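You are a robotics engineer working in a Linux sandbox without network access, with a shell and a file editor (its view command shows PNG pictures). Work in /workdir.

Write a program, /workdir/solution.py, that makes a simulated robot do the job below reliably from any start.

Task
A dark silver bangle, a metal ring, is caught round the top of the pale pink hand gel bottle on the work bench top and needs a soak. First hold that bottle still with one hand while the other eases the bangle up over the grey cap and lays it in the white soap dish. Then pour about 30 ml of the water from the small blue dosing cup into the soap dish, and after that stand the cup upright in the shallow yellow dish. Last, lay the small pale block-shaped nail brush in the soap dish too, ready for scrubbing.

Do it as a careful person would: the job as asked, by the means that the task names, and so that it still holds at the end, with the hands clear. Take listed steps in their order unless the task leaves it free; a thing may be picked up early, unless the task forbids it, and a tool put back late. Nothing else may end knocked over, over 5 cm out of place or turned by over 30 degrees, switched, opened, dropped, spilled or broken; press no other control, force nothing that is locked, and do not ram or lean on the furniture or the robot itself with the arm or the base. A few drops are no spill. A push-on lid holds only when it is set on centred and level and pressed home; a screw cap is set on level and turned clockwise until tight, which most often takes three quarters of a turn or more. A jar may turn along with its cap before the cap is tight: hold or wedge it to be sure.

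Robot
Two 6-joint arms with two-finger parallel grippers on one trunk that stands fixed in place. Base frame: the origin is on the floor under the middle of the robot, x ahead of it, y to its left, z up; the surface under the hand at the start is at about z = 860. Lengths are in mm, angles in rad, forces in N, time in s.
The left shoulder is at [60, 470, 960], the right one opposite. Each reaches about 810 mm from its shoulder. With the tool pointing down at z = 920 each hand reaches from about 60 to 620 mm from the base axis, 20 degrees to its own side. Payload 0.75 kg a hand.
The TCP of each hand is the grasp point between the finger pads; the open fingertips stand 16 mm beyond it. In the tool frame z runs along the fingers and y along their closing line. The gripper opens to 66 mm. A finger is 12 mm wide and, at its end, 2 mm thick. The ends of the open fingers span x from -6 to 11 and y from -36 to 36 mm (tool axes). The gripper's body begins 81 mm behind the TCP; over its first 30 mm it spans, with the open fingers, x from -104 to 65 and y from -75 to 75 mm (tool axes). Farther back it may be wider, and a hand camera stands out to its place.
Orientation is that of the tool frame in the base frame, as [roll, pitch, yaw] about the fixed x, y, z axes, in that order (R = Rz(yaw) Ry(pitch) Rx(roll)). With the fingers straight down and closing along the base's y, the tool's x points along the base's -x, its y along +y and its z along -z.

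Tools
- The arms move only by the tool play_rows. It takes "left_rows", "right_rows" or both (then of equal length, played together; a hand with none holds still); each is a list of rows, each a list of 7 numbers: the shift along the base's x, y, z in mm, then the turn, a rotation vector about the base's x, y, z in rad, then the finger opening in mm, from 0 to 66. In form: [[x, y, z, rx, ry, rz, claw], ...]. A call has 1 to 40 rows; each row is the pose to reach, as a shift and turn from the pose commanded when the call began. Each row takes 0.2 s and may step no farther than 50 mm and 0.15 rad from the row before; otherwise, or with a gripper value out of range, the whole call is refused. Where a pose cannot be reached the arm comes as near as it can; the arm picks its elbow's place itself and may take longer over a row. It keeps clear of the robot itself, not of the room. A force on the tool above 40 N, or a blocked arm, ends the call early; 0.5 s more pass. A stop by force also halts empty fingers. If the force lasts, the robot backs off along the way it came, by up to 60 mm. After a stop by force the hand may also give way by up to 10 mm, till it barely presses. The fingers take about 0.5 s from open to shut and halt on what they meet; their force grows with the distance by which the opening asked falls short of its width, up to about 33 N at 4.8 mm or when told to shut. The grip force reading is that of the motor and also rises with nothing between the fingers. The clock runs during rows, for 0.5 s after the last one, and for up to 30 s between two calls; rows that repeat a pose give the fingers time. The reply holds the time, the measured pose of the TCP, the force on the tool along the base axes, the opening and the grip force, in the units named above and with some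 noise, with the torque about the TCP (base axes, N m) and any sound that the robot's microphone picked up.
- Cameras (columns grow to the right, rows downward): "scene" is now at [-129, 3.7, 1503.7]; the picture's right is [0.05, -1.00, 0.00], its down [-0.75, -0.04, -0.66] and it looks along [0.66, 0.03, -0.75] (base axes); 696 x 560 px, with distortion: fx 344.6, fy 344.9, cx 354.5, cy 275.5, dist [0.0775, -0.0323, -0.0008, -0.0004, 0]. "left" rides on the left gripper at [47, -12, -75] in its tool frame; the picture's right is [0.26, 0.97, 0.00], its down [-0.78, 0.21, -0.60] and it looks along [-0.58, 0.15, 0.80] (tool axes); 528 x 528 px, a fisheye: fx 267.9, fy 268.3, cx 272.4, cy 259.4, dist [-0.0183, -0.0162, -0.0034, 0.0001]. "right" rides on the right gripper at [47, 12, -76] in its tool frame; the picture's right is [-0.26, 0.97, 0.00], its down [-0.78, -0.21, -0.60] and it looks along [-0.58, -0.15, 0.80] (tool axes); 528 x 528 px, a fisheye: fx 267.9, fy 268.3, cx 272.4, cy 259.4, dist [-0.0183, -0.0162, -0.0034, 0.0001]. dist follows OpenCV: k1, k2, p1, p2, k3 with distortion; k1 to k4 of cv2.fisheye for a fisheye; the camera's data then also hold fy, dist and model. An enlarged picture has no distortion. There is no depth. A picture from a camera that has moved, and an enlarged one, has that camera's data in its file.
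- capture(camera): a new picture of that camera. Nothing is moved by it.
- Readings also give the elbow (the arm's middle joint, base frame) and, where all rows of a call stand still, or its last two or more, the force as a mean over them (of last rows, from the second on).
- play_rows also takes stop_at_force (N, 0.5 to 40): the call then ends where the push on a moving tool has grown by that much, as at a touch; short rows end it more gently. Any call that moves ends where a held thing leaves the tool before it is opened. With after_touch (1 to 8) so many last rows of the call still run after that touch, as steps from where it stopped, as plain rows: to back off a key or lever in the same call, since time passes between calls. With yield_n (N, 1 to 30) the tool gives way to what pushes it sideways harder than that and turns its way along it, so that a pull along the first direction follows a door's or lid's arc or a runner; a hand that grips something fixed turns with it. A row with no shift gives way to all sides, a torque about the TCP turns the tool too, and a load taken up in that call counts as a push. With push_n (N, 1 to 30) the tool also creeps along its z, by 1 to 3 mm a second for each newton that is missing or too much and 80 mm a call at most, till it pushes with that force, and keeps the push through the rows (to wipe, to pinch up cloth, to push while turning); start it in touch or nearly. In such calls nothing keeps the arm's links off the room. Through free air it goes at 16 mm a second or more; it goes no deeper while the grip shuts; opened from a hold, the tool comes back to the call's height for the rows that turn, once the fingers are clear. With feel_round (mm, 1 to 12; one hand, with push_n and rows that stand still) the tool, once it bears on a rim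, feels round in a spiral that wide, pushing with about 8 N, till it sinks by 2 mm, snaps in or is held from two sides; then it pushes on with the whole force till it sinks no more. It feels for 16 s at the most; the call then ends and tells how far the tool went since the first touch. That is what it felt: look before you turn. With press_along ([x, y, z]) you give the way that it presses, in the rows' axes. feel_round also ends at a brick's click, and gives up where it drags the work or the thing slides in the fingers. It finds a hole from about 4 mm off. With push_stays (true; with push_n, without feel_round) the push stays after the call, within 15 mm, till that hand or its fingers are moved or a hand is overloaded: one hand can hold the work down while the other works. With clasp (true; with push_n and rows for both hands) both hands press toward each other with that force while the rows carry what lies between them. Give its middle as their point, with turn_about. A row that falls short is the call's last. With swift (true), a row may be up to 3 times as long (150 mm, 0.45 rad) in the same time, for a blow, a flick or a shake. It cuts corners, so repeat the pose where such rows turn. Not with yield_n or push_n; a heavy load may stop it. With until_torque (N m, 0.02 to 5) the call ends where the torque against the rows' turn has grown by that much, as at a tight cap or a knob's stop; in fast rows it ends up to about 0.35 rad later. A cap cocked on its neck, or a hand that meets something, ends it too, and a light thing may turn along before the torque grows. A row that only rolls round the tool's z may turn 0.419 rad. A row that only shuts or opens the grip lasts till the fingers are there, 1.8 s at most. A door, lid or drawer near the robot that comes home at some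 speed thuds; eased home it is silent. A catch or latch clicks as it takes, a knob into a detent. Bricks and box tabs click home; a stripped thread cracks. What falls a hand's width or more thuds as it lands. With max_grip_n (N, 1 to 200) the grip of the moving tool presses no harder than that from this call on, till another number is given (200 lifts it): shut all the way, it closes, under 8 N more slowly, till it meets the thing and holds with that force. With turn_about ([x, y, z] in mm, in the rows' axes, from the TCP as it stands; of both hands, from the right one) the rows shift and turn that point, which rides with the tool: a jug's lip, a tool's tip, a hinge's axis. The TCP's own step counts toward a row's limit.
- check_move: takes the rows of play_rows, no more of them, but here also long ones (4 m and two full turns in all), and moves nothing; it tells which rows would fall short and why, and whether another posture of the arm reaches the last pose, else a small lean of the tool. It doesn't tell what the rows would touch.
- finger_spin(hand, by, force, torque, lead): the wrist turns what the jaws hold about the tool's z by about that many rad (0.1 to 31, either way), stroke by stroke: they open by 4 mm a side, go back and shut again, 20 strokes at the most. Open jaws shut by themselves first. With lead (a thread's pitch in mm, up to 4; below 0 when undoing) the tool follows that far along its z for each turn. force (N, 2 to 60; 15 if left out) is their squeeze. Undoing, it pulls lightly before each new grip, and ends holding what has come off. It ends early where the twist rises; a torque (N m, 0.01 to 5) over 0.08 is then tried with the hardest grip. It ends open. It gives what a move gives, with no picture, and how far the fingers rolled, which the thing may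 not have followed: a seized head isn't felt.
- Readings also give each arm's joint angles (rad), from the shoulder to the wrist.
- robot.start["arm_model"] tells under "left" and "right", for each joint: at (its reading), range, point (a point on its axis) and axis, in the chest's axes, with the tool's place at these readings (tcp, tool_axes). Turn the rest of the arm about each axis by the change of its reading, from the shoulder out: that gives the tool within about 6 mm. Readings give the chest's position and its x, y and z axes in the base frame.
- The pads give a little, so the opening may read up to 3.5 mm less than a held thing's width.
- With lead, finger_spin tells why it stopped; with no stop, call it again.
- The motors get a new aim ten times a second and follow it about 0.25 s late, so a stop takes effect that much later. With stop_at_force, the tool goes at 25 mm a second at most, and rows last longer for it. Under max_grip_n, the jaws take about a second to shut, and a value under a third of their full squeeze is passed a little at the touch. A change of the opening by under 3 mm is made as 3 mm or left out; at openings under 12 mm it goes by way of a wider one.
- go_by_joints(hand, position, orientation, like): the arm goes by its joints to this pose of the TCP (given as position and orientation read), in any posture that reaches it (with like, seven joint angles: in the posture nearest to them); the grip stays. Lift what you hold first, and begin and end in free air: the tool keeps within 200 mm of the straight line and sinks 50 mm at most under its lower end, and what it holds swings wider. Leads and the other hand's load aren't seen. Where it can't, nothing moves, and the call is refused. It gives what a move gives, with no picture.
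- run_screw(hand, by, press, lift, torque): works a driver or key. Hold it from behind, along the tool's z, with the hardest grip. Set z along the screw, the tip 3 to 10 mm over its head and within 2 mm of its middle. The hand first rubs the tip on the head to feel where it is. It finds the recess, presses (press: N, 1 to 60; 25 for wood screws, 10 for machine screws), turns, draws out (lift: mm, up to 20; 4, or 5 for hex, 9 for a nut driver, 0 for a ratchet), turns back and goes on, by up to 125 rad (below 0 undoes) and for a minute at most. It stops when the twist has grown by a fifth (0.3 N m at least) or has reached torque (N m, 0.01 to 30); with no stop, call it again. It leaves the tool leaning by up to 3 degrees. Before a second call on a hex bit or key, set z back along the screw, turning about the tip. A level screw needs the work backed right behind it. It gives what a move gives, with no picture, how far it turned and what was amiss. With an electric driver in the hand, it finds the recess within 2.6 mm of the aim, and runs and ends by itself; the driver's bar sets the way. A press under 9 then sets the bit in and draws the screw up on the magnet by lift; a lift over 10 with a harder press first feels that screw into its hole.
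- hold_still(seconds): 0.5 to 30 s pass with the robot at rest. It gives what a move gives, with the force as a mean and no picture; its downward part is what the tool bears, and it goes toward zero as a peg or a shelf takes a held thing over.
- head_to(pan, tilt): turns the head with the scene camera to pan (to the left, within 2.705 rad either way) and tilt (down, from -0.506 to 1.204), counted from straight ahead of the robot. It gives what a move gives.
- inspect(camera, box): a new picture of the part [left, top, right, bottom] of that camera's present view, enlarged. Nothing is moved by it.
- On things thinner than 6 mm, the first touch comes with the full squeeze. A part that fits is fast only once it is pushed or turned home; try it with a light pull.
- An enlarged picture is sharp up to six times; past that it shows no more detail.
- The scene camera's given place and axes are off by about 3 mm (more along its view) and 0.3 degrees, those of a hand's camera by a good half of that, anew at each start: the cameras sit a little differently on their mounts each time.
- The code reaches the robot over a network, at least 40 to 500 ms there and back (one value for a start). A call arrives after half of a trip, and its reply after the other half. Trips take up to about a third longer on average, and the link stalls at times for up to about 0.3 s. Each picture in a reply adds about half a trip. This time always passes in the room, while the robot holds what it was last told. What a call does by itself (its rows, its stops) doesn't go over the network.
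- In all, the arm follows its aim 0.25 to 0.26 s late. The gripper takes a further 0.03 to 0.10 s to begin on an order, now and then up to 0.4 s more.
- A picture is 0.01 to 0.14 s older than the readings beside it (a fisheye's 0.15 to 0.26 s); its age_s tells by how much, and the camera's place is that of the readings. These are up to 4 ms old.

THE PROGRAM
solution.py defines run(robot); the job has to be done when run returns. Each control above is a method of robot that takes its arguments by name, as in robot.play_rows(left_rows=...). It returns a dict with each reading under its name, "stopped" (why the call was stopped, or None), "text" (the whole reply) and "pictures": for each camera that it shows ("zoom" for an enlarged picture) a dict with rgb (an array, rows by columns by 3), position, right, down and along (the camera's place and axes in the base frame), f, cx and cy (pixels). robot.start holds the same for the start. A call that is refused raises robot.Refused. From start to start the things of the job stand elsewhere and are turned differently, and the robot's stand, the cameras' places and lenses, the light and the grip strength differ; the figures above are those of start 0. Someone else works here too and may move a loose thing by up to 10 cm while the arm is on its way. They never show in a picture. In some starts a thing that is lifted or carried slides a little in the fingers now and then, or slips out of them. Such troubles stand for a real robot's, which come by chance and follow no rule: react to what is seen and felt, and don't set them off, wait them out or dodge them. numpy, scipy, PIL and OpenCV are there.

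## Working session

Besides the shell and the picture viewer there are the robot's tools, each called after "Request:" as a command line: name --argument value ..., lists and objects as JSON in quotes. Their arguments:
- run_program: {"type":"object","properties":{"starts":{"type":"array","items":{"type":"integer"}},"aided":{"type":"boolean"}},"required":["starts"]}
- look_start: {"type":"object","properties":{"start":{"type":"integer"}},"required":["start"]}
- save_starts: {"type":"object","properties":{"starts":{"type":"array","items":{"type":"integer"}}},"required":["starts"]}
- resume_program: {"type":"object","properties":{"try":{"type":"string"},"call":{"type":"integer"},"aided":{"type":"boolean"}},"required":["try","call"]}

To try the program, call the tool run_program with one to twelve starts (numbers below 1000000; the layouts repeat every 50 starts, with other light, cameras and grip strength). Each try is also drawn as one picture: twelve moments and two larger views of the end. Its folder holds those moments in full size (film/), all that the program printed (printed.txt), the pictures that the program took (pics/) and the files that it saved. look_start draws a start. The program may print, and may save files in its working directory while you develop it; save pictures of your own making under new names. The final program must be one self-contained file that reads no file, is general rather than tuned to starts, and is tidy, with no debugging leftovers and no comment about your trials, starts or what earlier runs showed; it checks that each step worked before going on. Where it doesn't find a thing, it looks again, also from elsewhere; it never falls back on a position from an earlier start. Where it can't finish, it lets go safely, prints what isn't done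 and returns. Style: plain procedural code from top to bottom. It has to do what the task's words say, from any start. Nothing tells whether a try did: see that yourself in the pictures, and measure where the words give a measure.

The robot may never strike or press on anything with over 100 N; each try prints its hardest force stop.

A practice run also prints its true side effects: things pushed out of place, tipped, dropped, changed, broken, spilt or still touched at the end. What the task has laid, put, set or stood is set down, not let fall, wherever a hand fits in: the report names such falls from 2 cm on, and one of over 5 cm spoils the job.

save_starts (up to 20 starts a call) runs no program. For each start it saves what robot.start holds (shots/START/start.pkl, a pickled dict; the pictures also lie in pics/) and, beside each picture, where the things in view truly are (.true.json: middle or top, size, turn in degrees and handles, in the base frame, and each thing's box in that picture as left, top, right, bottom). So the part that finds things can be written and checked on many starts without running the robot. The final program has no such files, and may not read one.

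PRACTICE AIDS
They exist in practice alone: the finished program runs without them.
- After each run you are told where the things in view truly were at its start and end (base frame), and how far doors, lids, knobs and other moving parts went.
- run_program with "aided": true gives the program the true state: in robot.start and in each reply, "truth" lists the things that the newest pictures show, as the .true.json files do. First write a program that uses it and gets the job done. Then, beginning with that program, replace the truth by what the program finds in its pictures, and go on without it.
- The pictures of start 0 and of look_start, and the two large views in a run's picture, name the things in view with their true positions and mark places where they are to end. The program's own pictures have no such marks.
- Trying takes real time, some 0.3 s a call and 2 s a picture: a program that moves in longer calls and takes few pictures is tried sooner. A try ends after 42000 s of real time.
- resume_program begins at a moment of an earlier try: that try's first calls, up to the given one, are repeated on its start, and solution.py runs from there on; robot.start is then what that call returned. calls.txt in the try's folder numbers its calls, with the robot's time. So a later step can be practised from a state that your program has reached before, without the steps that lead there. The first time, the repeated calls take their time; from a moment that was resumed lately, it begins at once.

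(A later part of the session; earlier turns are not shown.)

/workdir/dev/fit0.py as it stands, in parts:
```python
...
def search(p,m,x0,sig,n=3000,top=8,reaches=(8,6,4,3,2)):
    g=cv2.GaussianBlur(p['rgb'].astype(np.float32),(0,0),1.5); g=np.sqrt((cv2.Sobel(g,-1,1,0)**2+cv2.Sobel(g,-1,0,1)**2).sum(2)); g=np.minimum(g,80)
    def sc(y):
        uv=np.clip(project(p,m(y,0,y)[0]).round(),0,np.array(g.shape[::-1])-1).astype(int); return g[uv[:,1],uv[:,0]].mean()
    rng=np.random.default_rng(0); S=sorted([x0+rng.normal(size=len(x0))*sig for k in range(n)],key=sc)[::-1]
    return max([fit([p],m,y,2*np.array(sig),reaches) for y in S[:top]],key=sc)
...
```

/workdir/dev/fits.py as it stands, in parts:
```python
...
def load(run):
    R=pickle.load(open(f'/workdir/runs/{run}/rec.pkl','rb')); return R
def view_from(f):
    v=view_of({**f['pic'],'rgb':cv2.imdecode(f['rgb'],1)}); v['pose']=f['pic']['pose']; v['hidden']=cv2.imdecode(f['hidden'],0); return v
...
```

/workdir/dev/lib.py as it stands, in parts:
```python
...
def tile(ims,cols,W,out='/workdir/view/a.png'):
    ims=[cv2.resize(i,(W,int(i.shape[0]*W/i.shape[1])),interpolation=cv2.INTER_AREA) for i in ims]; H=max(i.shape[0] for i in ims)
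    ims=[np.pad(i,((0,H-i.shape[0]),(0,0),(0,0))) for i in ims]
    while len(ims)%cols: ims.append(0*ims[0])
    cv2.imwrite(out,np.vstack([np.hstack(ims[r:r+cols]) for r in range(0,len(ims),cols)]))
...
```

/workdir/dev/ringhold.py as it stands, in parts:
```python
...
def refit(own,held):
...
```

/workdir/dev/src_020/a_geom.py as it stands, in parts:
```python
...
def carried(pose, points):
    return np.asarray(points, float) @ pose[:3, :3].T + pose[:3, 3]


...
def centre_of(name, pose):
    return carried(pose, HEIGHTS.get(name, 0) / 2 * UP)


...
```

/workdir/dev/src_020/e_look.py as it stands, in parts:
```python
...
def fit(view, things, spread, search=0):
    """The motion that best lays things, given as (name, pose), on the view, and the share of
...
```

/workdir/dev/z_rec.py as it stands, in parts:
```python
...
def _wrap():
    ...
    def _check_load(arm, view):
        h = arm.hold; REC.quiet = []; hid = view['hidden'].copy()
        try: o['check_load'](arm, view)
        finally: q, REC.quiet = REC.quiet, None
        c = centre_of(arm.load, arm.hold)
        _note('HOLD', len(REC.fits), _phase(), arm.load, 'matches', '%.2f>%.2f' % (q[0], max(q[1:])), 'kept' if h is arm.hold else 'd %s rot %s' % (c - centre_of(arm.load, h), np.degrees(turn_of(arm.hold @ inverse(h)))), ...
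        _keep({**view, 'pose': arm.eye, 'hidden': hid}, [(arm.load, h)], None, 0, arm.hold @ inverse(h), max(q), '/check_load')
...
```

View /workdir/runs/020_start302/film.png

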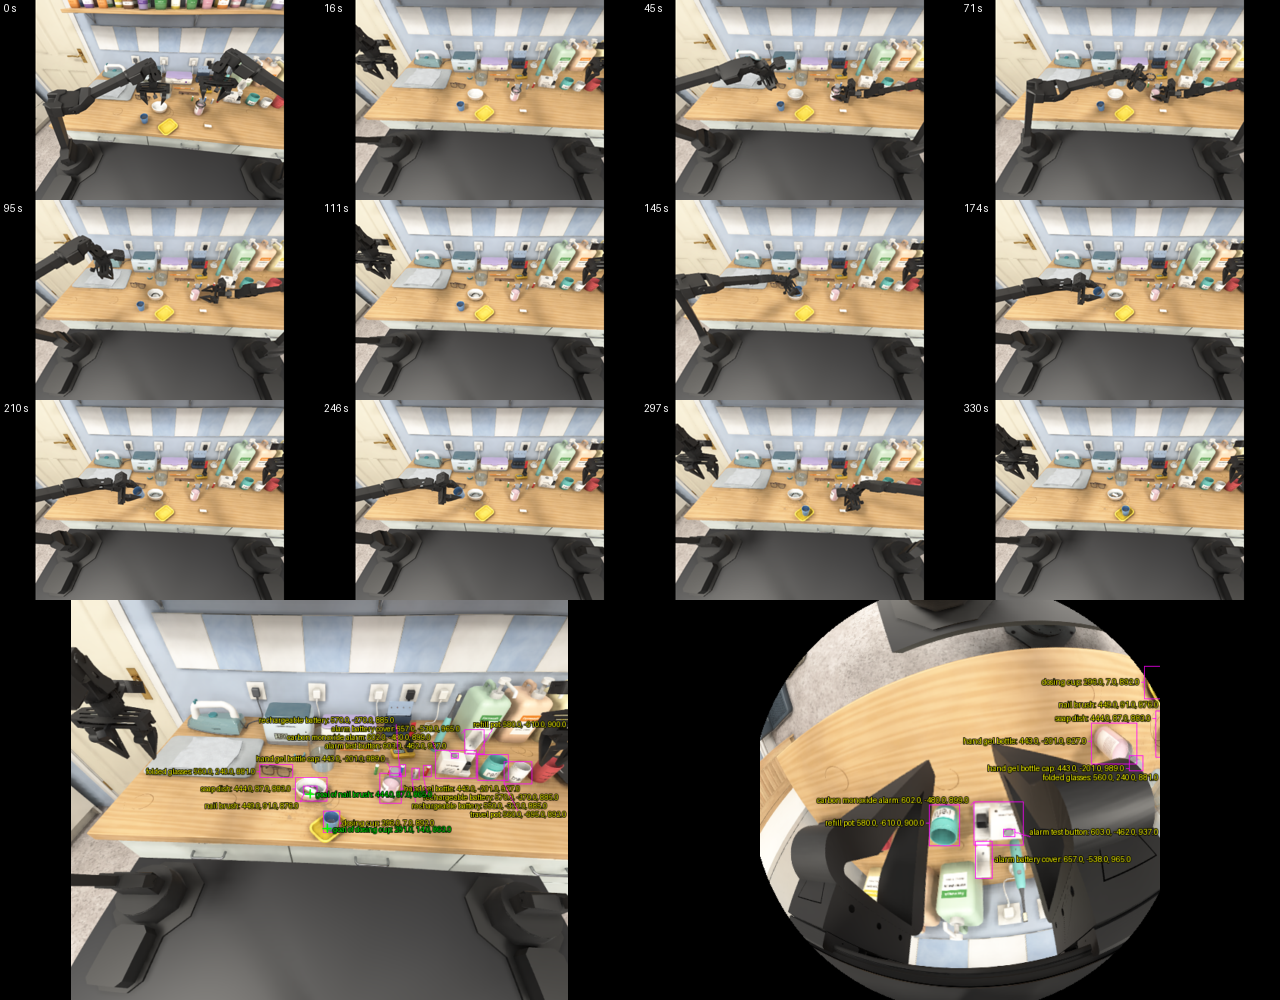

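```bash
cd /workdir; for d in runs/020_*; do echo -n "$d: "; grep WATER $d/log.txt | awk '{printf "%s ", $4}'; echo; done; sed -n '100,199p' runs/020_start302/log.txt | cut -c1-200 | grep -v -E 'err |lookout|rise'
```

```text
runs/020_start302: 44.2 18.7 17.8 16.6 
runs/020_start305: 44.4 14.2 
runs/020_start311: 44.4 13.7 
runs/020_start316: 44.1 11.7 
runs/020_start318: 43.8 14.2 
runs/020_start322: 44.2 14.5 
runs/020_start325: 44.7 15.4 
runs/020_start329: 44.2 14.1 
runs/020_start333: 44.2 16.3 
runs/020_start334: 44.1 16.1 
runs/020_start342: 44.4 16.6 
runs/020_start347: 44.4 14.7 
126.4 #59 move pour_water/take_cup l to [316.3 206.3  67.3] miss(tool) [-0.9  1.3  0.6] 0.4deg w 65.9 F [-6.9  6.8  3.4]
126.4 #60 FIT 39 pour_water/take_cup/look cup match 0.72 d [ 0.5  0.6 -0.3] rot [ 0.2 -0.2  0. ] search 18
129.6 #61 move pour_water/take_cup l to [330.  172.8  38. ] miss(tool) [ 1.2 -0.8  0.5] 0.6deg w 65.9 F [-8.6  9.1  3.2]
131.8 #62 CLAW pour_water/take_cup/take/grip l 0.0 12 -> 48.1 grip 10.0
133.7 #63 move pour_water/take_cup l to [330.7 171.7  67.3] miss(tool) [ 0.4 -0.7  0.9] 0.4deg w 47.9 F [ 0.3  0.6 -8.4]
133.7 #64 HOLD 40 pour_water/take_cup cup matches 0.47>0.77 d [-0.7  0.4  3.5] rot [0.1 1.7 0.4] w 47.9
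133.7 #64 plan pour_water/pour/pouring l cost 1.0 az -65 lean 44 reach 441
140.2 #66 move pour_water/pour/travel l to [393. 111. 200.] miss(tool) [2.6 1.1 2.8] 0.8deg w 47.9 F [-10.9   8.3  -5.7]
140.2 #67 HOLD 41 pour_water/pour/look cup matches 0.75>0.77 kept w 47.9
140.2 #67 FIT 42 pour_water/pour/look soap dish match 0.93 d [-3.7 -0.8  2.2] rot [ 1.4 -0.5  3. ] search 23
145.1 #68 move pour_water/pour l to [421.6  58.3 103.5] miss(tool) [ 3.3 -0.8  1.6] 0.4deg w 47.9 F [-10.4  11.6   0.5]
145.1 #69 HOLD 43 pour_water/pour/look cup matches 0.73>0.75 kept w 47.9
145.1 #69 FIT 44 pour_water/pour/look soap dish match 0.93 d [ 1.4 -1.2 -2.6] rot [ 0.5 -1.3  2.5] search 20
145.1 #69 plan pour_water/pour/pouring l cost 0.2 az -65 lean 44 reach 441
151.7 #70 move pour_water/pour l to [419.2  60.8 102. ] miss(tool) [-2.1 -0.8  0.7] 1.7deg w 47.9 F [-8.5 10.  -3.4]
156.7 #71 move pour_water/pour l to [420.   60.1 102.5] miss(tool) [1.8 3.7 1.1] 1.1deg w 47.5 F [ 4.3 -6.   2.4]
163.0 #72 move pour_water/pour l to [419.2  60.8 102. ] miss(tool) [-0.6 -1.   0. ] 1.2deg w 47.2 F [ 7.1 -6.  -5.3]
163.0 #72 move pour_water/pour l to [419.2  60.8 102. ] miss(tool) [-0.6 -1.   0. ] 1.2deg w 47.2 F [ 7.1 -6.  -5.3]
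168.2 #73 move pour_water/pour l to [419.2  60.8 102. ] miss(tool) [-11.2  -0.9 -10.8] 2.6deg w 47.2 F [-13.6  10.2  -2.1]
170.2 #74 plan pour_water/measure_held_water l cost 0.0 az -74 lean 62 reach 486
173.9 #75 move pour_water/measure_held_water/travel l to [290. 150. 200.] miss(tool) [-9.   1.7 -4.7] 0.7deg w 47.2 F [  8.9 -10.4   1.2]
173.9 #77 FIT 45 pour_water/measure_held_water cup match 0.90 d [-10.8  -1.5   9.8] rot [-3.5 -0.1 -1.5] search 27
173.9 #77 WATER 18.7 tilt 22.7
173.9 #77 plan pour_water/pour/pouring l cost 1.7 az -65 lean 44 reach 445
179.9 #78 move pour_water/pour/travel l to [396.8 109.4 200. ] miss(tool) [6.1 0.7 5.5] 0.8deg w 47.2 F [-12.    8.5  -6.7]
179.9 #79 HOLD 46 pour_water/pour/look cup matches 0.65>0.76 d [ 0.8 -0.1 -1.8] rot [ 0.1 -2.2  0.9] w 47.2
179.9 #79 FIT 47 pour_water/pour/look soap dish match 0.91 d [-1.8  2.   3.6] rot [ 2.  -0.4  2.4] search 29
184.2 #80 move pour_water/pour l to [425.5  56.7 103.5] miss(tool) [ 3.  -1.1  0.5] 0.3deg w 46.6 F [-10.4  10.9  -0.5]
184.2 #81 HOLD 48 pour_water/pour/look cup matches 0.66>0.71 kept w 46.6
184.2 #81 FIT 49 pour_water/pour/look soap dish match 0.88 d [ 2.  -0.8 -3.4] rot [ 0.8 -0.6  3.7] search 20
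184.2 #81 plan pour_water/pour/pouring l cost 0.2 az -65 lean 42 reach 454
188.1 #82 move pour_water/pour/settle l to [428.5  54.9 102.4] miss(tool) [-0.8  1.3  1.3] 0.6deg w 46.6 F [-11.4  13.5  -3.3]
193.2 #83 move pour_water/pour l to [430.3  54.2 102. ] miss(tool) [ 0.5 -0.5  0.1] 2.6deg w 46.6 F [-12.1  13.1  -3.4]
198.8 #84 move pour_water/pour l to [430.3  54.2 102. ] miss(tool) [ 0.  -1.4 -1.8] 0.9deg w 46.6 F [ 12.4 -11.   -1. ]
204.1 #85 move pour_water/pour l to [430.3  54.2 102. ] miss(tool) [1.9 0.5 1.1] 3.1deg w 46.6 F [-12.7  12.2  -2.9]
206.2 #86 plan pour_water/measure_held_water l cost 0.0 az -73 lean 60 reach 507
209.9 #87 move pour_water/measure_held_water/travel l to [290. 150. 200.] miss(tool) [-7.9  2.4 -5.3] 1.0deg w 46.6 F [  7.6 -10.1   2.2]
209.9 #89 FIT 50 pour_water/measure_held_water cup match 0.89 d [-11.   -3.2  10.7] rot [-1.8  0.5 -2.1] search 27
209.9 #89 WATER 17.8 tilt 21.6
209.9 #89 plan pour_water/pour/pouring l cost 1.7 az -65 lean 42 reach 454
216.2 #90 move pour_water/pour/travel l to [400.  107.5 200. ] miss(tool) [ 5.1 -2.2  4. ] 1.2deg w 46.6 F [-12.3   9.   -6.9]
216.2 #91 HOLD 51 pour_water/pour/look cup matches 0.72>0.81 d [ 0.5 -0.1 -1.6] rot [-1.9 -2.  -2.1] w 46.6
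216.2 #91 FIT 52 pour_water/pour/look soap dish match 0.92 d [-2.2  1.3  3.5] rot [ 2.1 -0.1  1.9] search 29
220.7 #92 move pour_water/pour l to [428.7  54.8 102.4] miss(tool) [2.7 1.  1.6] 0.3deg w 46.6 F [-11.4  11.6  -0.5]
220.7 #93 HOLD 53 pour_water/pour/look cup matches 0.73>0.76 kept w 46.6
220.7 #93 FIT 54 pour_water/pour/look soap dish match 0.93 d [ 3.9  0.1 -5.6] rot [ 0.  -2.7  1.1] search 20
220.7 #93 plan pour_water/pour/pouring l cost 0.2 az -65 lean 40 reach 463
223.7 #94 move pour_water/pour/settle l to [431.4  53.2 101.2] miss(tool) [-0.4  0.3  0.5] 0.7deg w 46.6 F [-12.1  12.6  -3.6]
229.2 #95 move pour_water/pour l to [431.9  52.7 101.1] miss(tool) [ 0.2 -0.3  0.4] 2.7deg w 46.6 F [-10.4  11.7  -2. ]
234.9 #96 move pour_water/pour l to [431.9  52.7 101.1] miss(tool) [-0.2 -1.6 -0.9] 0.8deg w 46.6 F [ 12.6 -11.7   0. ]
240.6 #97 move pour_water/pour l to [431.9  52.7 101.1] miss(tool) [-2.9 -0.8 -7.3] 2.4deg w 46.6 F [-9.9  8.5 -3.7]
242.7 #98 plan pour_water/measure_held_water l cost 0.0 az -72 lean 58 reach 510
246.3 #99 move pour_water/measure_held_water/travel l to [290. 150. 200.] miss(tool) [-8.9  1.4 -4.7] 0.9deg w 46.6 F [ 9.7 -8.7  3.9]
246.3 #101 FIT 55 pour_water/measure_held_water cup match 0.89 d [-10.3  -5.1   9. ] rot [ 0.5  0.1 -0.9] search 27
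246.3 #101 WATER 16.6 tilt 20.8
246.3 #101 plan stand_cup/standings l cost 1.6 az -93 lean 48 reach 412
251.5 #102 move stand_cup/travel l to [289.8  66.6 200. ] miss(tool) [4.6 0.6 3.5] 0.3deg w 46.6 F [-8.7  8.6 -5.3]
251.5 #103 HOLD 56 stand_cup/look cup matches 0.78>0.79 kept w 46.6
251.5 #103 FIT 57 stand_cup/look yellow dish match 0.79 d [  7.  -17.5 -18. ] rot [-1.5  1.8 -4.2] search 30
256.6 #104 move stand_cup l to [293.    6.7  76.3] miss(tool) [ 3.  -0.8  0.2] 0.6deg w 46.6 F [-7.3 12.4  2.1]
256.6 #105 HOLD 58 stand_cup/look cup matches 0.66>0.63 kept w 46.6
256.6 #105 FIT 59 stand_cup/look yellow dish match 0.65 d [-1.9  9.8 12.6] rot [-1.8  1.2 -5. ] search 21
256.6 #105 plan stand_cup/standings l cost 0.4 az -93 lean 48 reach 412
259.8 #106 move stand_cup l to [293.    6.7  41.3] miss(tool) [-6.  -0.3 -1.9] 0.9deg w 46.6 F [ 3.5 -4.3  7.3]
261.6 #107 move stand_cup/settle l to [293.    6.7  41.3] miss(tool) [-3.4 -0.1 -1.6] 0.7deg w 46.4 F [ 0.6 -3.2  9.1]
262.6 #108 CLAW stand_cup/release l 50.9 None -> 51.2 grip 0.1
263.7 #109 CLAW stand_cup/release l 62.4 None -> 62.4 grip 0.0
265.4 #110 move stand_cup/release l to [293.6  49.2  73. ] miss(tool) [-4.1  2.  -0.5] 0.5deg w 62.4 F [  8.4 -12.6  -4.7]
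271.9 #112 move stand_cup/survey/park/travel l to [300. 480. 290.] miss(tool) [-0.7 -1.1 -6.1] 1.1deg w 62.4 F [ -8.4  -1.1 -10.3]
271.9 #113 FIT 60 stand_cup/survey/unmoved bottle match 0.80 d [ 1.9  1.1 -0. ] rot [-0. -0. -0.] search 0
271.9 #113 FIT 61 stand_cup/survey/unmoved soap dish match 0.86 d [1.1 2.1 0. ] rot [ 0.  -0.   2.2] search 0
271.9 #114 FIT 62 stand_cup/survey/find/seen_from_head/placed cup match 0.52 d [ 5.3 -5.   0. ] rot [-0. -0.  0.] search 27
271.9 #115 FIT 63 stand_cup/survey/find/seen_from_head/placed cup match 0.53 d [0.2 0.2 0. ] rot [-0. -0.  0.] search 27
271.9 #116 FIT 64 stand_cup/survey/find/seen_from_head/placed cup match 0.54 d [-29.8  -1.9   0. ] rot [-0. -0.  0.] search 27
271.9 #117 FIT 65 stand_cup/survey/find/seen_from_head/placed cup match 0.52 d [-15.6  26.1   0. ] rot [-0. -0.  0.] search 27
271.9 #118 FIT 66 stand_cup/survey/find/seen_from_head/placed yellow dish match 0.65 d [-1.7  1.6 -0. ] rot [-0.  -0.  -0.1] search 27
271.9 #118 FIT 67 stand_cup/survey/unmoved brush match 0.94 d [0.9 0.8 0. ] rot [-0.  -0.  -0.3] search 0
```

```bash
cd /workdir; grep -E 'stand_cup' runs/020_start334/log.txt | cut -c1-200 | grep -v -E 'survey|lookout|rise'; echo; grep -E 'lay_in_soap|THINGS' runs/020_start316/log.txt | cut -c1-200 | grep -v -E 'lookout|rise'
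```

```text
185.3 #81 plan stand_cup/standings l cost 1.4 az -84 lean 52 reach 255
190.4 #82 move stand_cup/travel l to [257.7 240.3 200. ] miss(tool) [-1.2 -0.4 -2.5] 0.5deg w 47.3 F [11.  -6.8  2.1]
190.4 #83 HOLD 48 stand_cup/look cup matches 0.83>0.85 kept w 47.3
190.4 #83 FIT 49 stand_cup/look yellow dish match 0.92 d [ 1.7 -1.1 -0.1] rot [-1.2  0.4 -1.2] search 32
195.7 #84 move stand_cup l to [270.1 181.6  76. ] miss(tool) [-0.7 -2.5 -1.2] 0.6deg w 47.3 F [1.5 0.8 7. ]
195.7 #85 HOLD 50 stand_cup/look cup matches 0.75>0.77 kept w 47.3
195.7 #85 FIT 51 stand_cup/look yellow dish match 0.77 d [ 5.4 -6.4 -2.2] rot [-1.3  2.8 -2.3] search 21
195.7 #85 plan stand_cup/standings l cost 0.4 az -84 lean 52 reach 255
199.3 #86 move stand_cup l to [270.1 181.6  41. ] miss(tool) [-2.5 -1.8  0.2] 0.4deg w 47.3 F [-10.7   5.9   4.9]
200.4 #87 CLAW stand_cup/release l 51.8 None -> 52.3 grip 0.1
201.6 #88 CLAW stand_cup/release l 63.3 None -> 63.2 grip 0.1
203.3 #89 move stand_cup/release l to [265.3 222.6  75.6] miss(tool) [ 0.4 -1.3 -0. ] 0.3deg w 63.2 F [10.2 -7.7 -4.9]

  8.3 #10 THINGS {'bottle': [486, -149, 0], 'soap dish': [487, 20, 0], 'bangle': [486, -149, 96], 'cup': [486, 166, 0], 'yellow dish': [351, 116, 0], 'brush': [319, -153, 0]}
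 67.6 #29 plan soak_bangle/lay_in_soap_dish/plan l cost 7.0 az -62 lean 24 reach 549
 70.4 #30 move soak_bangle/lay_in_soap_dish/travel l to [438.6  90.7 200. ] miss(tool) [-0.6  0.2 -8.8] 0.5deg w 9.2 F [ 1.6 -1.5 -8.2]
 70.4 #31 HOLD 12 soak_bangle/lay_in_soap_dish/look bangle matches 0.28>0.81 d [ 2.5 -1.3 -0.2] rot [ 2.8  3.6 -1.4] w 9.2
 70.4 #31 FIT 13 soak_bangle/lay_in_soap_dish/look soap dish match 0.94 d [-0.4 10.4  4.4] rot [ 4.1 -1.2 -0.7] search 27
 75.5 #32 move soak_bangle/lay_in_soap_dish l to [471.8  40.7 103.6] miss(tool) [ 2.5 -5.4  2.5] 0.3deg w 9.2 F [-14.1  15.   -3.5]
 75.5 #33 HOLD 14 soak_bangle/lay_in_soap_dish/look bangle matches 0.79>0.81 kept w 9.2
 75.5 #33 FIT 15 soak_bangle/lay_in_soap_dish/look soap dish match 0.91 d [ 0.1 -0.3  1.5] rot [ 2.2  1.8 -1. ] search 20
 75.5 #33 plan soak_bangle/lay_in_soap_dish/plan l cost 6.1 az -62 lean 24 reach 550
 79.7 #34 move soak_bangle/lay_in_soap_dish l to [470.2  38.4  53.6] miss(tool) [ 1.2 -2.9  1.4] 0.2deg w 9.2 F [ 2.6 -3.1  5.9]
 80.9 #35 CLAW soak_bangle/lay_in_soap_dish/release l 13.7 None -> 14.3 grip 0.0
 82.0 #36 CLAW soak_bangle/lay_in_soap_dish/release l 18.2 None -> 18.2 grip 0.1
 83.6 #37 move soak_bangle/lay_in_soap_dish/release l to [459.6  58.5  93.9] miss(tool) [ 1.   4.9 -3.1] 0.5deg w 18.2 F [ 12.8 -13.   -2.3]
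102.0 #49 THINGS {'bottle': [488, -148, 0], 'soap dish': [486, 21, 0], 'cup': [486, 166, 0], 'yellow dish': [351, 116, 0], 'brush': [319, -153, 0], 'bangle': [486, 21, 12]}
102.0 #52 THINGS {'bottle': [488, -148, 0], 'soap dish': [486, 21, 0], 'cup': [486, 166, 0], 'yellow dish': [351, 116, 0], 'brush': [319, -153, 0], 'bangle': [486, 21, 12]}
194.4 #90 THINGS {'bottle': [488, -148, 0], 'soap dish': [486, 21, 0], 'yellow dish': [349, 115, 0], 'brush': [319, -153, 0], 'bangle': [486, 21, 12], 'cup': [350, 116, 3]}
194.4 #93 THINGS {'bottle': [488, -148, 0], 'soap dish': [486, 21, 0], 'yellow dish': [349, 115, 0], 'brush': [319, -153, 0], 'bangle': [486, 21, 12], 'cup': [350, 116, 3]}
221.5 #102 plan lay_brush/lay_in_soap_dish/plan r cost 5.3 az 49 lean 32 reach 562
224.9 #103 move lay_brush/lay_in_soap_dish/travel r to [428.7 -52.5 200. ] miss(tool) [-0.  -2.9  4.2] 0.3deg w 23.1 F [-5.9 -4.9  1.3]
224.9 #104 HOLD 63 lay_brush/lay_in_soap_dish/look brush matches 0.92>0.96 kept w 23.1
224.9 #104 FIT 64 lay_brush/lay_in_soap_dish/look soap dish match 0.96 d [-0.8  1.   3.5] rot [-1.2 -2.8  0. ] search 24
229.6 #105 move lay_brush/lay_in_soap_dish r to [487.9  15.4  82.7] miss(tool) [ 3.2 -4.9  5.1] 0.9deg w 23.1 F [-15.9 -17.8  -2.5]
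229.6 #106 HOLD 65 lay_brush/lay_in_soap_dish/look brush matches 0.90>0.93 kept w 23.1
229.6 #106 FIT 66 lay_brush/lay_in_soap_dish/look soap dish match 0.92 d [-0.6  0.8  1.3] rot [-2.7 -0.9 -4.9] search 21
229.6 #106 plan lay_brush/lay_in_soap_dish/plan r cost 3.5 az 49 lean 32 reach 562
234.2 #107 move lay_brush/lay_in_soap_dish r to [487.9  15.4  45.8] miss(tool) [ 2.1 -1.1  0.1] 0.7deg w 23.1 F [3.8 3.1 5.9]
235.3 #108 CLAW lay_brush/lay_in_soap_dish/release r 27.6 None -> 27.0 grip 0.1
236.3 #109 CLAW lay_brush/lay_in_soap_dish/release r 32.1 None -> 31.6 grip 0.1
238.1 #110 move lay_brush/lay_in_soap_dish/release r to [468.2  -4.6  86.7] miss(tool) [-1.3  1.8  0.4] 0.5deg w 32.1 F [16.6 18.4 -0.1]
244.1 #115 THINGS {'bottle': [488, -148, 0], 'soap dish': [482, 15, 0], 'yellow dish': [349, 115, 0], 'bangle': [486, 21, 12], 'cup': [350, 116, 3], 'brush': [482, 15, 16]}
```

```bash
cd /workdir; export OMP_NUM_THREADS=1 OPENBLAS_NUM_THREADS=1; cat dev/fits.py; python dev/fits.py 020_start302 57 59 62 63 66 70 && cp view/a.png view/b.png; python dev/fits.py 020_start334 49 51
```

```text
# usage: fits.py run [indices or substring...] -> montage of recorded fits
import sys; sys.path.insert(0,'/workdir/dev')
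from lib import *
def load(run):
    R=pickle.load(open(f'/workdir/runs/{run}/rec.pkl','rb')); return R
def view_from(f):
    v=view_of({**f['pic'],'rgb':cv2.imdecode(f['rgb'],1)}); v['pose']=f['pic']['pose']; v['hidden']=cv2.imdecode(f['hidden'],0); return v
def drawn(f,label=''):
    v=view_from(f)
    im=overlay(v,[(n,f['motion']@p) for n,p in f['things']])
    if im.shape[1]>600: im=np.ascontiguousarray(im[:,68:628])
    cv2.putText(im,'%s %s %.2f'%(label,f['things'][0][0],f['match']),(5,22),0,.75,(255,0,255),2); return im
if __name__=='__main__':
    ims=[]
    for run in sys.argv[1].split(','):
        F=load(run)['fits']
        for k,f in enumerate(F):
            if any((a.isdigit() and int(a)==k) or (not a.isdigit() and a in f['phase']+':'+f['things'][0][0]) for a in sys.argv[2:]): ims.append(drawn(f,run.split('start')[1]+'/%d'%k))
    cols=min(len(ims),4 if len(ims)<=12 else 5); tile(ims,cols,min(528,1700//cols))
```

View /workdir/view/b.png

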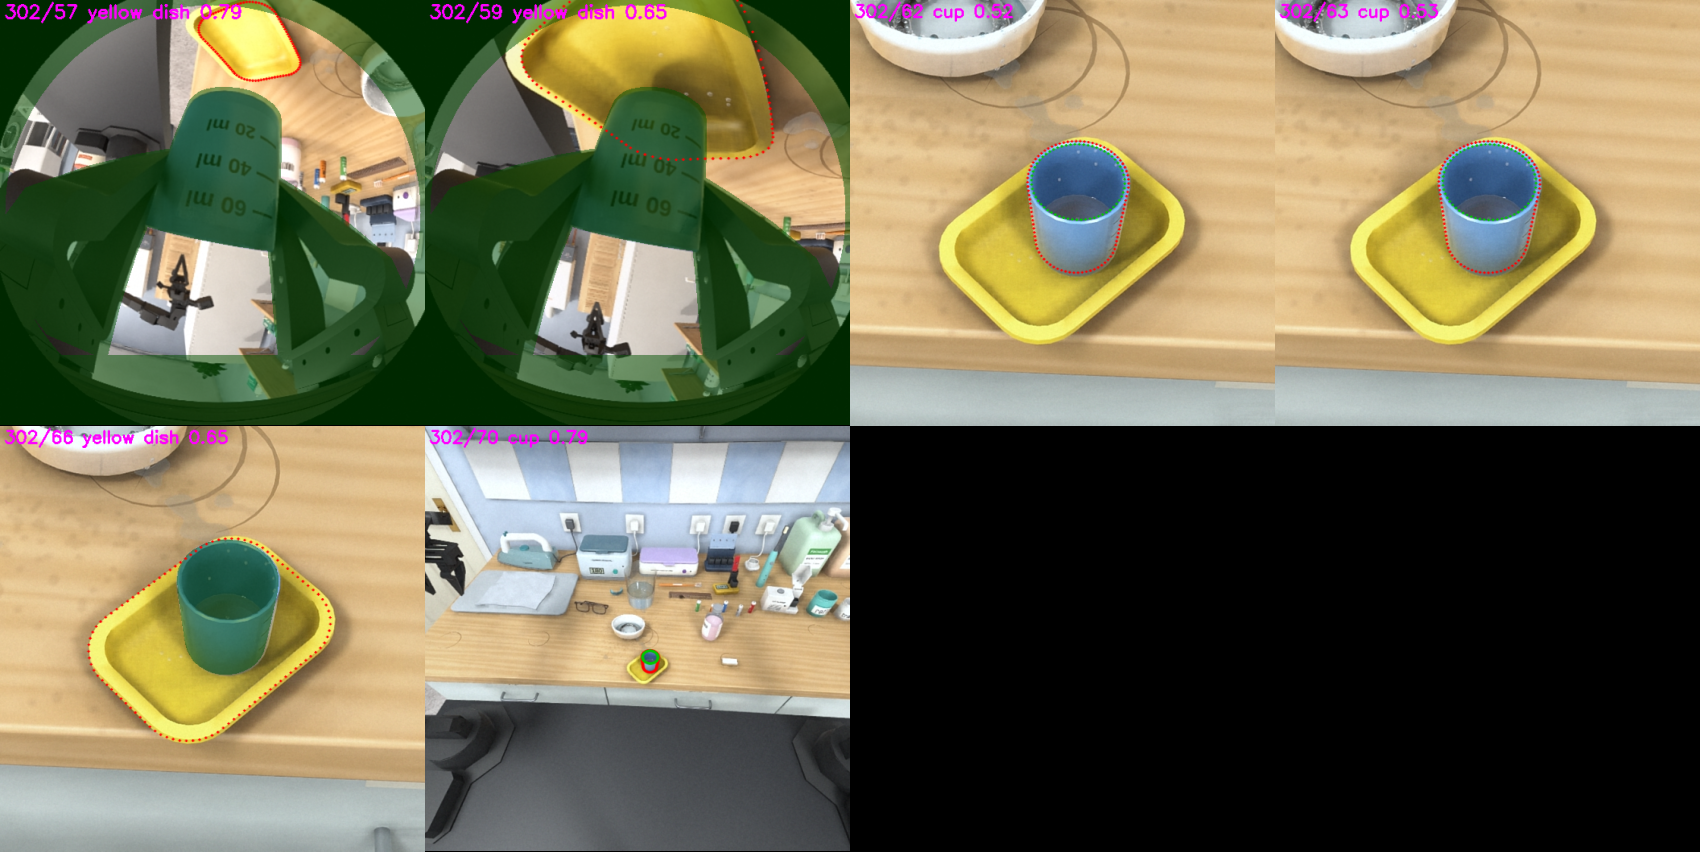

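View /workdir/view/a.png

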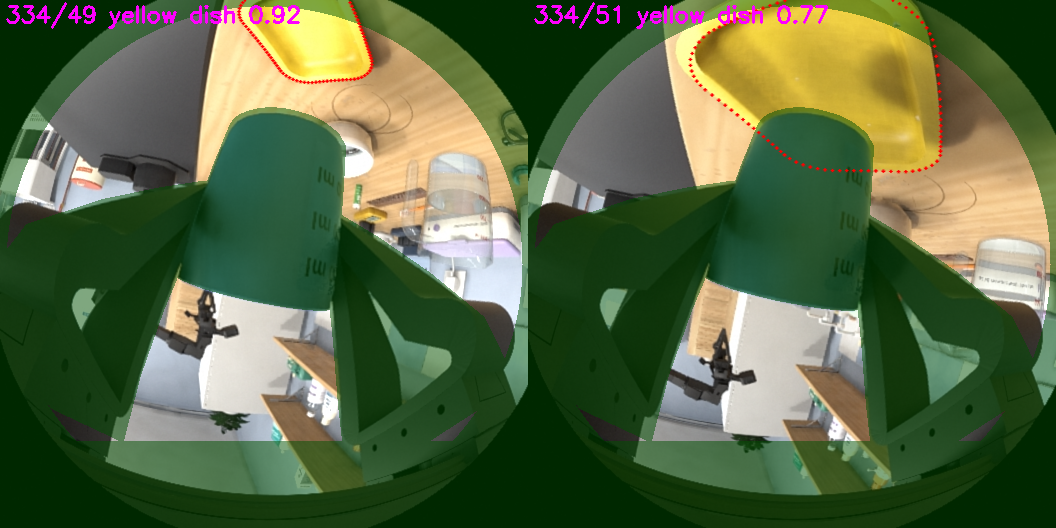

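```bash
cd /workdir; cat > dev/margins.py <<'EOF'
import sys,re,glob,collections,numpy as np
G=collections.defaultdict(list)
for pat in sys.argv[1:]:
  for p in sorted(glob.glob(f'/workdir/runs/{pat}*/log.txt')):
    run=p.split('/')[-2].replace('_start',':'); last=None
    for l in open(p):
        m=re.search(r'#(\d+) FIT (\d+) (\S+) (.*) match ([\d.]+) d \[(.*?)\]',l)
        if not m: last=None; continue
        key=(m[3].replace('survey/','').replace('find/',''),m[4]); v=float(m[5])
        if 'unmoved' in key[0]: continue
        if last==key and ('placed' in key[0] or 'seen_on' in key[0]):
            if v>G[key][-1][0]: G[key][-1]=(v,run+'/'+m[2])
        else: G[key].append((v,run+'/'+m[2]))
        last=key
for k,v in G.items():
    v.sort(); print('%-62s %-16s n=%3d med %.2f'%(k[0][-62:],k[1],len(v),v[len(v)//2][0]),' '.join('%.2f@%s'%x for x in v[:3]))
EOF
python dev/margins.py 012 013 015 020; cat dev/lib.py | head -60
```

```text
soak_bangle/seen_from_head/placed                              bottle           n= 65 med 0.79 0.55@020:302/17 0.58@020:334/0 0.59@020:334/19
soak_bangle/seen_from_head/placed                              soap dish        n= 77 med 0.65 0.56@012:171/2 0.56@013:229/16 0.56@013:229/24
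soak_bangle/seen_on_bottle                                     bangle           n= 74 med 0.24 0.10@013:211/19 0.11@012:181/21 0.11@013:205/27
soak_bangle/seen_from_head/placed                              cup              n= 34 med 0.78 0.57@013:202/3 0.57@020:334/3 0.59@013:209/3
soak_bangle/seen_from_head/placed                              yellow dish      n= 35 med 0.68 0.52@013:202/4 0.52@013:209/4 0.57@013:229/4
soak_bangle/seen_from_head/placed                              brush            n= 34 med 0.91 0.70@013:202/5 0.71@020:302/5 0.81@013:210/5
soak_bangle/hold_bottle/look                                   bottle           n=105 med 0.68 0.51@012:163/7 0.55@020:305/8 0.57@012:163/8
soak_bangle/ease_off_bottle/look                               front of bangle  n=108 med 0.71 0.59@013:202/39 0.60@013:202/38 0.62@012:164/10
soak_bangle/lay_in_soap_dish/look                              soap dish        n= 75 med 0.88 0.66@013:205/35 0.70@012:181/17 0.75@013:227/15
pour_water/seen_from_head/placed                               soap dish        n= 34 med 0.69 0.59@020:329/32 0.60@012:171/43 0.61@020:318/34
pour_water/seen_from_head/placed                               cup              n= 33 med 0.78 0.57@020:334/35 0.60@013:202/53 0.61@013:209/27
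pour_water/measure_standing_water                              cup              n= 34 med 0.78 0.57@020:334/38 0.59@013:202/56 0.60@013:209/30
pour_water/take_cup/look                                       cup              n=102 med 0.75 0.59@020:316/37 0.61@012:158/30 0.61@020:305/37
pour_water/pour/look                                           soap dish        n= 72 med 0.93 0.82@012:163/36 0.85@012:181/43 0.85@012:187/38
pour_water/measure_held_water                                  cup              n= 36 med 0.89 0.85@013:211/38 0.86@020:311/44 0.87@012:156/37
stand_cup/look                                                 yellow dish      n= 65 med 0.97 0.65@020:302/59 0.70@013:205/64 0.71@013:202/67
stand_cup/seen_from_head/placed                                cup              n= 33 med 0.70 0.52@013:202/73 0.53@013:209/49 0.54@020:302/64
stand_cup/seen_from_head/placed                                yellow dish      n= 33 med 0.69 0.50@013:202/76 0.52@013:209/50 0.58@013:220/42
lay_brush/seen_from_head/placed                                soap dish        n= 77 med 0.69 0.60@012:171/86 0.60@012:171/98 0.61@012:171/67
lay_brush/seen_from_head/placed                                brush            n= 45 med 0.88 0.37@013:210/389 0.38@013:210/181 0.38@013:210/286
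lay_brush/take_brush/look                                      brush            n= 82 med 0.97 0.02@013:207/64 0.02@013:212/56 0.02@020:347/64
lay_brush/lay_in_soap_dish/look                                soap dish        n= 64 med 0.93 0.74@013:207/90 0.81@012:158/61 0.81@012:169/60
pour_water/seen_from_head/placed                               bottle           n=  9 med 0.80 0.66@013:210/24 0.76@013:207/32 0.79@012:158/24
stand_cup/seen_from_head/placed                                bottle           n= 10 med 0.80 0.69@013:210/44 0.71@020:333/50 0.76@012:163/43
lay_brush/seen_from_head/placed                                bottle           n= 19 med 0.81 0.76@012:163/49 0.76@012:163/62 0.76@013:207/58
step_back/seen_from_head/placed                                brush            n= 14 med 0.82 0.37@013:210/367 0.38@013:210/263 0.38@013:210/73
step_back/seen_on_bottle                                       bangle           n=  8 med 0.18 0.06@013:226/456 0.07@013:226/139 0.08@013:226/284
step_back/seen_from_head/placed                                bangle           n=  6 med 0.33 0.22@013:202/15 0.32@013:226/140 0.32@013:226/457
soak_bangle/seen_from_head/placed                              bangle           n=  3 med 0.68 0.22@013:202/22 0.68@013:205/28 0.69@013:205/20
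soak_bangle/seen_from_above/placed                             bangle           n=  2 med 0.43 0.14@013:202/23 0.43@013:202/25
soak_bangle/pick_up_bangle/look                                bangle           n=  2 med 0.57 0.47@013:205/33 0.57@013:205/32
step_back/seen_from_head/placed                                bottle           n=  6 med 0.81 0.76@013:207/66 0.81@013:227/40 0.81@013:227/45
lay_brush/seen_from_above/placed                               brush            n= 36 med 0.51 0.35@013:210/119 0.36@013:209/166 0.36@013:210/218
step_back/seen_from_head/placed                                cup              n=  2 med 0.74 0.61@013:212/42 0.74@013:226/143
pour_water/seen_from_above/placed                              cup              n=  2 med 0.95 0.64@013:220/20 0.95@013:220/23
soak_bangle/seen_from_above/placed                             bottle           n= 32 med 0.50 0.37@013:226/10 0.39@013:226/158 0.39@013:226/331
soak_bangle/seen_from_above/placed                             soap dish        n= 32 med 0.40 0.27@013:226/70 0.28@013:226/392 0.29@013:226/215
seen_from_head/placed                                          bottle           n= 12 med 0.79 0.65@015:253/0 0.69@015:254/0 0.69@015:266/0
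seen_from_head/placed                                          soap dish        n= 12 med 0.64 0.57@015:253/1 0.58@015:266/1 0.60@015:252/1
seen_on_bottle                                                 bangle           n= 12 med 0.65 0.57@015:254/2 0.57@015:257/2 0.62@015:255/2
seen_from_head/placed                                          cup              n= 12 med 0.75 0.64@015:254/3 0.64@015:257/3 0.69@015:265/3
seen_from_head/placed                                          yellow dish      n= 12 med 0.64 0.55@015:266/4 0.59@015:257/4 0.61@015:254/4
seen_from_head/placed                                          brush            n= 12 med 0.87 0.77@015:253/5 0.80@015:260/5 0.85@015:252/5
take_brush/look                                                brush            n= 88 med 0.97 0.53@015:250/13 0.60@015:250/15 0.62@015:260/10
import glob, pickle, json, sys, time
for f in sorted(glob.glob('/workdir/src/[a-y]_*.py')): exec(compile(open(f).read(),f,'exec'),globals())
np.set_printoptions(suppress=True,linewidth=200,precision=2)
NAMES={'bottle':'hand gel bottle','cup':'dosing cup','soap dish':'soap dish','yellow dish':'coin dish','brush':'nail brush','bangle':'silver bangle'}
def truth_poses(things):
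    T={t['name']:t for t in things if 'centre' in t}; o={}
    for n,m in NAMES.items():
        if m in T:
            c=T[m]['centre']; o[n]=pose_of([c[0],c[1],c[2]+0.5 if n=='bangle' else T[m]['foot_top_z'][0]],turned(np.radians(T[m]['yaw'])*UP))
    return o
def shot(i):
    s=pickle.load(open(f'/workdir/shots/{i}/start.pkl','rb'))
    th=[t for c in('scene','left','right') for t in json.load(open(f'/workdir/shots/{i}/pics/000_{c}.true.json'))['things']]
    return s,truth_poses(th),th
def overlay(view,things,scale=1,crop=None):
    im=view['rgb'][:,:,::-1].copy(); im[view['hidden']>0]=im[view['hidden']>0]//2+np.uint8([0,40,0])
    im=cv2.resize(im,None,fx=scale,fy=scale,interpolation=cv2.INTER_CUBIC)
    for n,pose in things:
        for P,T,c in outline(n,carried(inverse(pose),view['pose'][:3,3])):
            for u,v in (project(view,carried(pose,P)) if len(P) else []):
                if abs(u)<5000 and abs(v)<5000: cv2.circle(im,(int(((u+.5)*scale-.5)*16),int(((v+.5)*scale-.5)*16)),18,(0,0,255) if c else (0,200,0),-1,cv2.LINE_AA,4)
    return im
def tile(ims,cols,W,out='/workdir/view/a.png'):
    ims=[cv2.resize(i,(W,int(i.shape[0]*W/i.shape[1])),interpolation=cv2.INTER_AREA) for i in ims]; H=max(i.shape[0] for i in ims)
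    ims=[np.pad(i,((0,H-i.shape[0]),(0,0),(0,0))) for i in ims]
    while len(ims)%cols: ims.append(0*ims[0])
    cv2.imwrite(out,np.vstack([np.hstack(ims[r:r+cols]) for r in range(0,len(ims),cols)]))
def pz(r): return list(r['pictures'].values())[0]
COL=[(200,0,0),(0,0,220),(0,150,0),(150,0,150),(0,150,200),(90,90,90)]
def plot(series,title='',W=800,H=190,xs=None,dots=True):
    im=np.full((H,W,3),255,np.uint8); a=np.concatenate([np.ravel(s) for s in series]); lo,hi=np.nanmin(a),np.nanmax(a); hi+=1e-9
    X=[np.arange(len(s)) for s in series] if xs is None else xs; x0,x1=min(np.min(x) for x in X),max(np.max(x) for x in X)+1e-9
    st=10**np.floor(np.log10((hi-lo)/2)); st*=1 if (hi-lo)/st<7 else 2 if (hi-lo)/st<14 else 5
    Y=lambda v:H-12-(v-lo)/(hi-lo)*(H-24)
    for g in np.arange(np.ceil(lo/st),hi/st)*st:
        cv2.line(im,(40,int(Y(g))),(W,int(Y(g))),(220,220,220)); cv2.putText(im,'%g'%round(g,4),(0,int(Y(g))+4),0,.35,(0,0,0))
    for k,(s,x) in enumerate(zip(series,X)):
        P=np.stack([40+(np.array(x)-x0)/(x1-x0)*(W-45),Y(np.array(s))],1); P=P[np.isfinite(P).all(1)].astype(np.int32)
        cv2.polylines(im,[P],False,COL[k%6],1,cv2.LINE_AA)
        if dots:
            for p in P: cv2.circle(im,tuple(map(int,p)),2,COL[k%6],-1)
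    cv2.putText(im,title+'  x %g..%g'%(round(x0,2),round(x1,2)),(45,12),0,.45,(0,0,0)); return im
def read_pose(r,h): return pose_of(r[h+'_position'],Rotation.from_euler('xyz',r[h+'_orientation']).as_matrix())
```

```bash
cd /workdir; export OMP_NUM_THREADS=1 OPENBLAS_NUM_THREADS=1; cat > dev/cmap.py <<'EOF'
# usage: cmap.py colour run/idx ...  -> picture + colour map
import sys; sys.path.insert(0,'/workdir/dev')
from fits import *
col=sys.argv[1]; top=[]; bot=[]
for a in sys.argv[2:]:
    run,k=a.split('/'); f=load(run.replace(':','_start'))['fits'][int(k)]; v=view_from(f)
    im=v['rgb'][:,:,::-1].copy(); c=cv2.cvtColor(np.uint8(255*v['colour'][col]),cv2.COLOR_GRAY2BGR)
    if im.shape[1]>600: im=im[:,68:628]; c=c[:,68:628]
    top.append(np.ascontiguousarray(im)); bot.append(np.ascontiguousarray(c))
tile(top+bot,len(top),min(528,1800//len(top)))
EOF
python dev/cmap.py yellow 020:302/57 020:302/59 020:334/51 013:202/4 013:209/50; python - <<'EOF'
import sys; sys.path.insert(0,'/workdir/dev')
from fits import *
for a,pts in (('020_start302/57',[(240,30),(250,50),(300,30),(330,70),(420,90),(240,100)]),('020_start302/59',[(112,70),(118,90),(420,120),(250,60),(130,120)]),('020_start334/51',[(155,45),(170,85),(400,120),(250,60),(170,120)])):
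    run,k=a.split('/'); v=view_from(load(run)['fits'][int(k)]); print(a,[(p,v['smooth'][p[1],p[0]].round().tolist()) for p in pts])
EOF
```

```text
020_start302/57 [((240, 30), [219.0, 198.0, 100.0]), ((250, 50), [255.0, 254.0, 143.0]), ((300, 30), [254.0, 254.0, 136.0]), ((330, 70), [255.0, 245.0, 113.0]), ((420, 90), [185.0, 146.0, 101.0]), ((240, 100), [250.0, 227.0, 179.0])]
020_start302/59 [((112, 70), [249.0, 247.0, 193.0]), ((118, 90), [248.0, 246.0, 180.0]), ((420, 120), [144.0, 120.0, 42.0]), ((250, 60), [215.0, 180.0, 53.0]), ((130, 120), [48.0, 40.0, 33.0])]
020_start334/51 [((155, 45), [255.0, 255.0, 167.0]), ((170, 85), [244.0, 210.0, 142.0]), ((400, 120), [151.0, 128.0, 48.0]), ((250, 60), [230.0, 197.0, 61.0]), ((170, 120), [249.0, 209.0, 151.0])]Traceback (most recent call last):
  File "/workdir/dev/cmap.py", line 6, in <module>
    run,k=a.split('/'); f=load(run.replace(':','_start'))['fits'][int(k)]; v=view_from(f)
                          ~~~~^^^^^^^^^^^^^^^^^^^^^^^^^^^
  File "/workdir/dev/fits.py", line 5, in load
    R=pickle.load(open(f'/workdir/runs/{run}/rec.pkl','rb')); return R
                  ~~~~^^^^^^^^^^^^^^^^^^^^^^^^^^^^^^^^^^^^^
FileNotFoundError: [Errno 2] No such file or directory: '/workdir/runs/013_start202/rec.pkl'
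```

View /workdir/view/a.png

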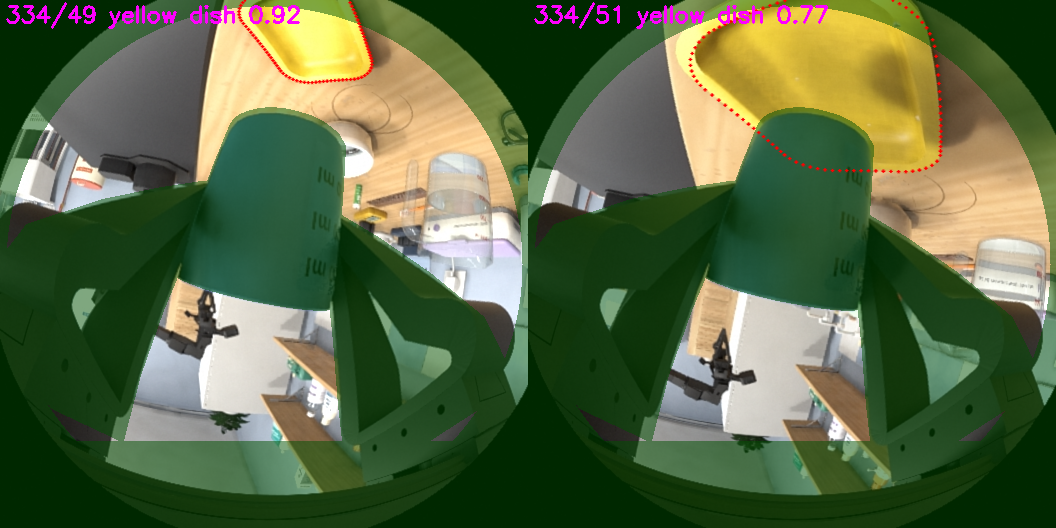

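```bash
cd /workdir; export OMP_NUM_THREADS=1 OPENBLAS_NUM_THREADS=1; ls runs/*/rec.pkl | sed 's/runs\///; s/\/rec.pkl//' | tr '\n' ' '; du -sh runs; df -h /workdir | tail -1; cat > dev/refit.py <<'EOF'
# usage: refit.py name tag [phase substring] -> re-runs recorded fits of that thing with the present src; results in /tmp/refit_<name>_<tag>.pkl
import sys; sys.path.insert(0,'/workdir/dev')
from fits import *
name,tag=sys.argv[1:3]; sub=sys.argv[3] if len(sys.argv)>3 else ''
def one(p):
    run=p.split('/')[-2]; out={}; seen=set()
    for k,f in enumerate(load(run)['fits']):
        if f['things'][0][0]!=name or f['spread'] is None or 'unmoved' in f['phase'] or sub not in f['phase'] or f['match']<0.4: continue
        if 'placed' in f['phase']:
            if (f['phase'],f['t']) in seen: continue
            seen.add((f['phase'],f['t']))
        m,s=fit(view_from(f),f['things'],f['spread'],f['search']); c=centre_of(*f['things'][0])
        out[run.replace('_start',':')+'/%d'%k]=(f['phase'],f['match'],s,carried(f['motion'],c)-c,carried(m,c)-c)
    return out
if __name__=='__main__':
    from multiprocessing import Pool
    R={}
    for o in Pool(2).imap(one,sorted(glob.glob('/workdir/runs/0[12]*/rec.pkl'))): R.update(o)
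    pickle.dump(R,open('/tmp/refit_%s_%s.pkl'%(name.replace(' ','_'),tag),'wb'))
    import collections; G=collections.defaultdict(list)
    for k,v in R.items(): G[v[0].replace('survey/','').replace('find/','')].append((v[2],k,v))
    for ph,v in G.items():
        v.sort(key=lambda x:x[0]); print('%-45s n=%d med %.2f (was %.2f)'%(ph[-45:],len(v),np.median([x[0] for x in v]),np.median([x[2][1] for x in v])),' '.join('%.2f@%s'%x[:2] for x in v[:3]))
    for k,v in R.items():
        if np.linalg.norm(v[3]-v[4])>3: print('  moved',k,v[0][-30:],'%.2f>%.2f'%v[1:3],v[3],v[4])
EOF
time python dev/refit.py 'yellow dish' base
```

```text
010_start0 011_start101 011_start108 011_start113 011_start114 011_start123 011_start131 011_start137 011_start138 011_start140 012_start152 012_start156 012_start158 012_start163 012_start164 012_start169 012_start173 012_start181 012_start190 012_start198 013_start200 013_start211 013_start220 013_start227 013_start229 015_start250 015_start251 015_start252 015_start253 015_start254 015_start255 015_start257 015_start259 015_start260 015_start264 015_start265 015_start266 016_start259 017_start257 018_start260 019_start266 020_start302 020_start305 020_start311 020_start316 020_start318 020_start322 020_start325 020_start329 020_start333 020_start334 020_start342 020_start347 2.1G	runs
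/dev/vda        252G  3.8G   78G   5% /
soak_bangle/seen_from_head                    n=11 med 0.62 (was 0.58) 0.55@011:131/4 0.59@011:114/4 0.59@011:108/4
pour_water/seen_from_head                     n=1 med 0.98 (was 0.98) 0.98@010:0/28
stand_cup/look                                n=66 med 0.97 (was 0.97) 0.65@020:302/59 0.74@012:169/43 0.77@020:334/51
stand_cup/seen_from_head                      n=9 med 0.57 (was 0.57) 0.48@011:138/46 0.49@011:137/45 0.51@011:140/45
lay_brush/seen_from_head                      n=2 med 0.91 (was 0.91) 0.90@010:0/55 0.91@010:0/70
soak_bangle/seen_from_head/placed             n=27 med 0.68 (was 0.68) 0.57@013:229/4 0.58@012:190/4 0.62@020:329/4
stand_cup/seen_from_head/placed               n=25 med 0.67 (was 0.67) 0.58@020:318/55 0.58@013:220/42 0.59@020:322/53
seen_from_head/placed                         n=12 med 0.64 (was 0.64) 0.55@015:266/4 0.59@015:257/4 0.61@015:254/4
lay_brush/seen_from_head/placed               n=4 med 0.62 (was 0.62) 0.55@019:266/4 0.58@017:257/4 0.65@016:259/4
  moved 011:137/4 gle/survey/find/seen_from_head 0.51>0.60 [ 2.26 -1.13  0.  ] [ 5.31 -0.16  0.  ]
real	1m0.696s
user	1m54.471s
sys	0m2.862s
```

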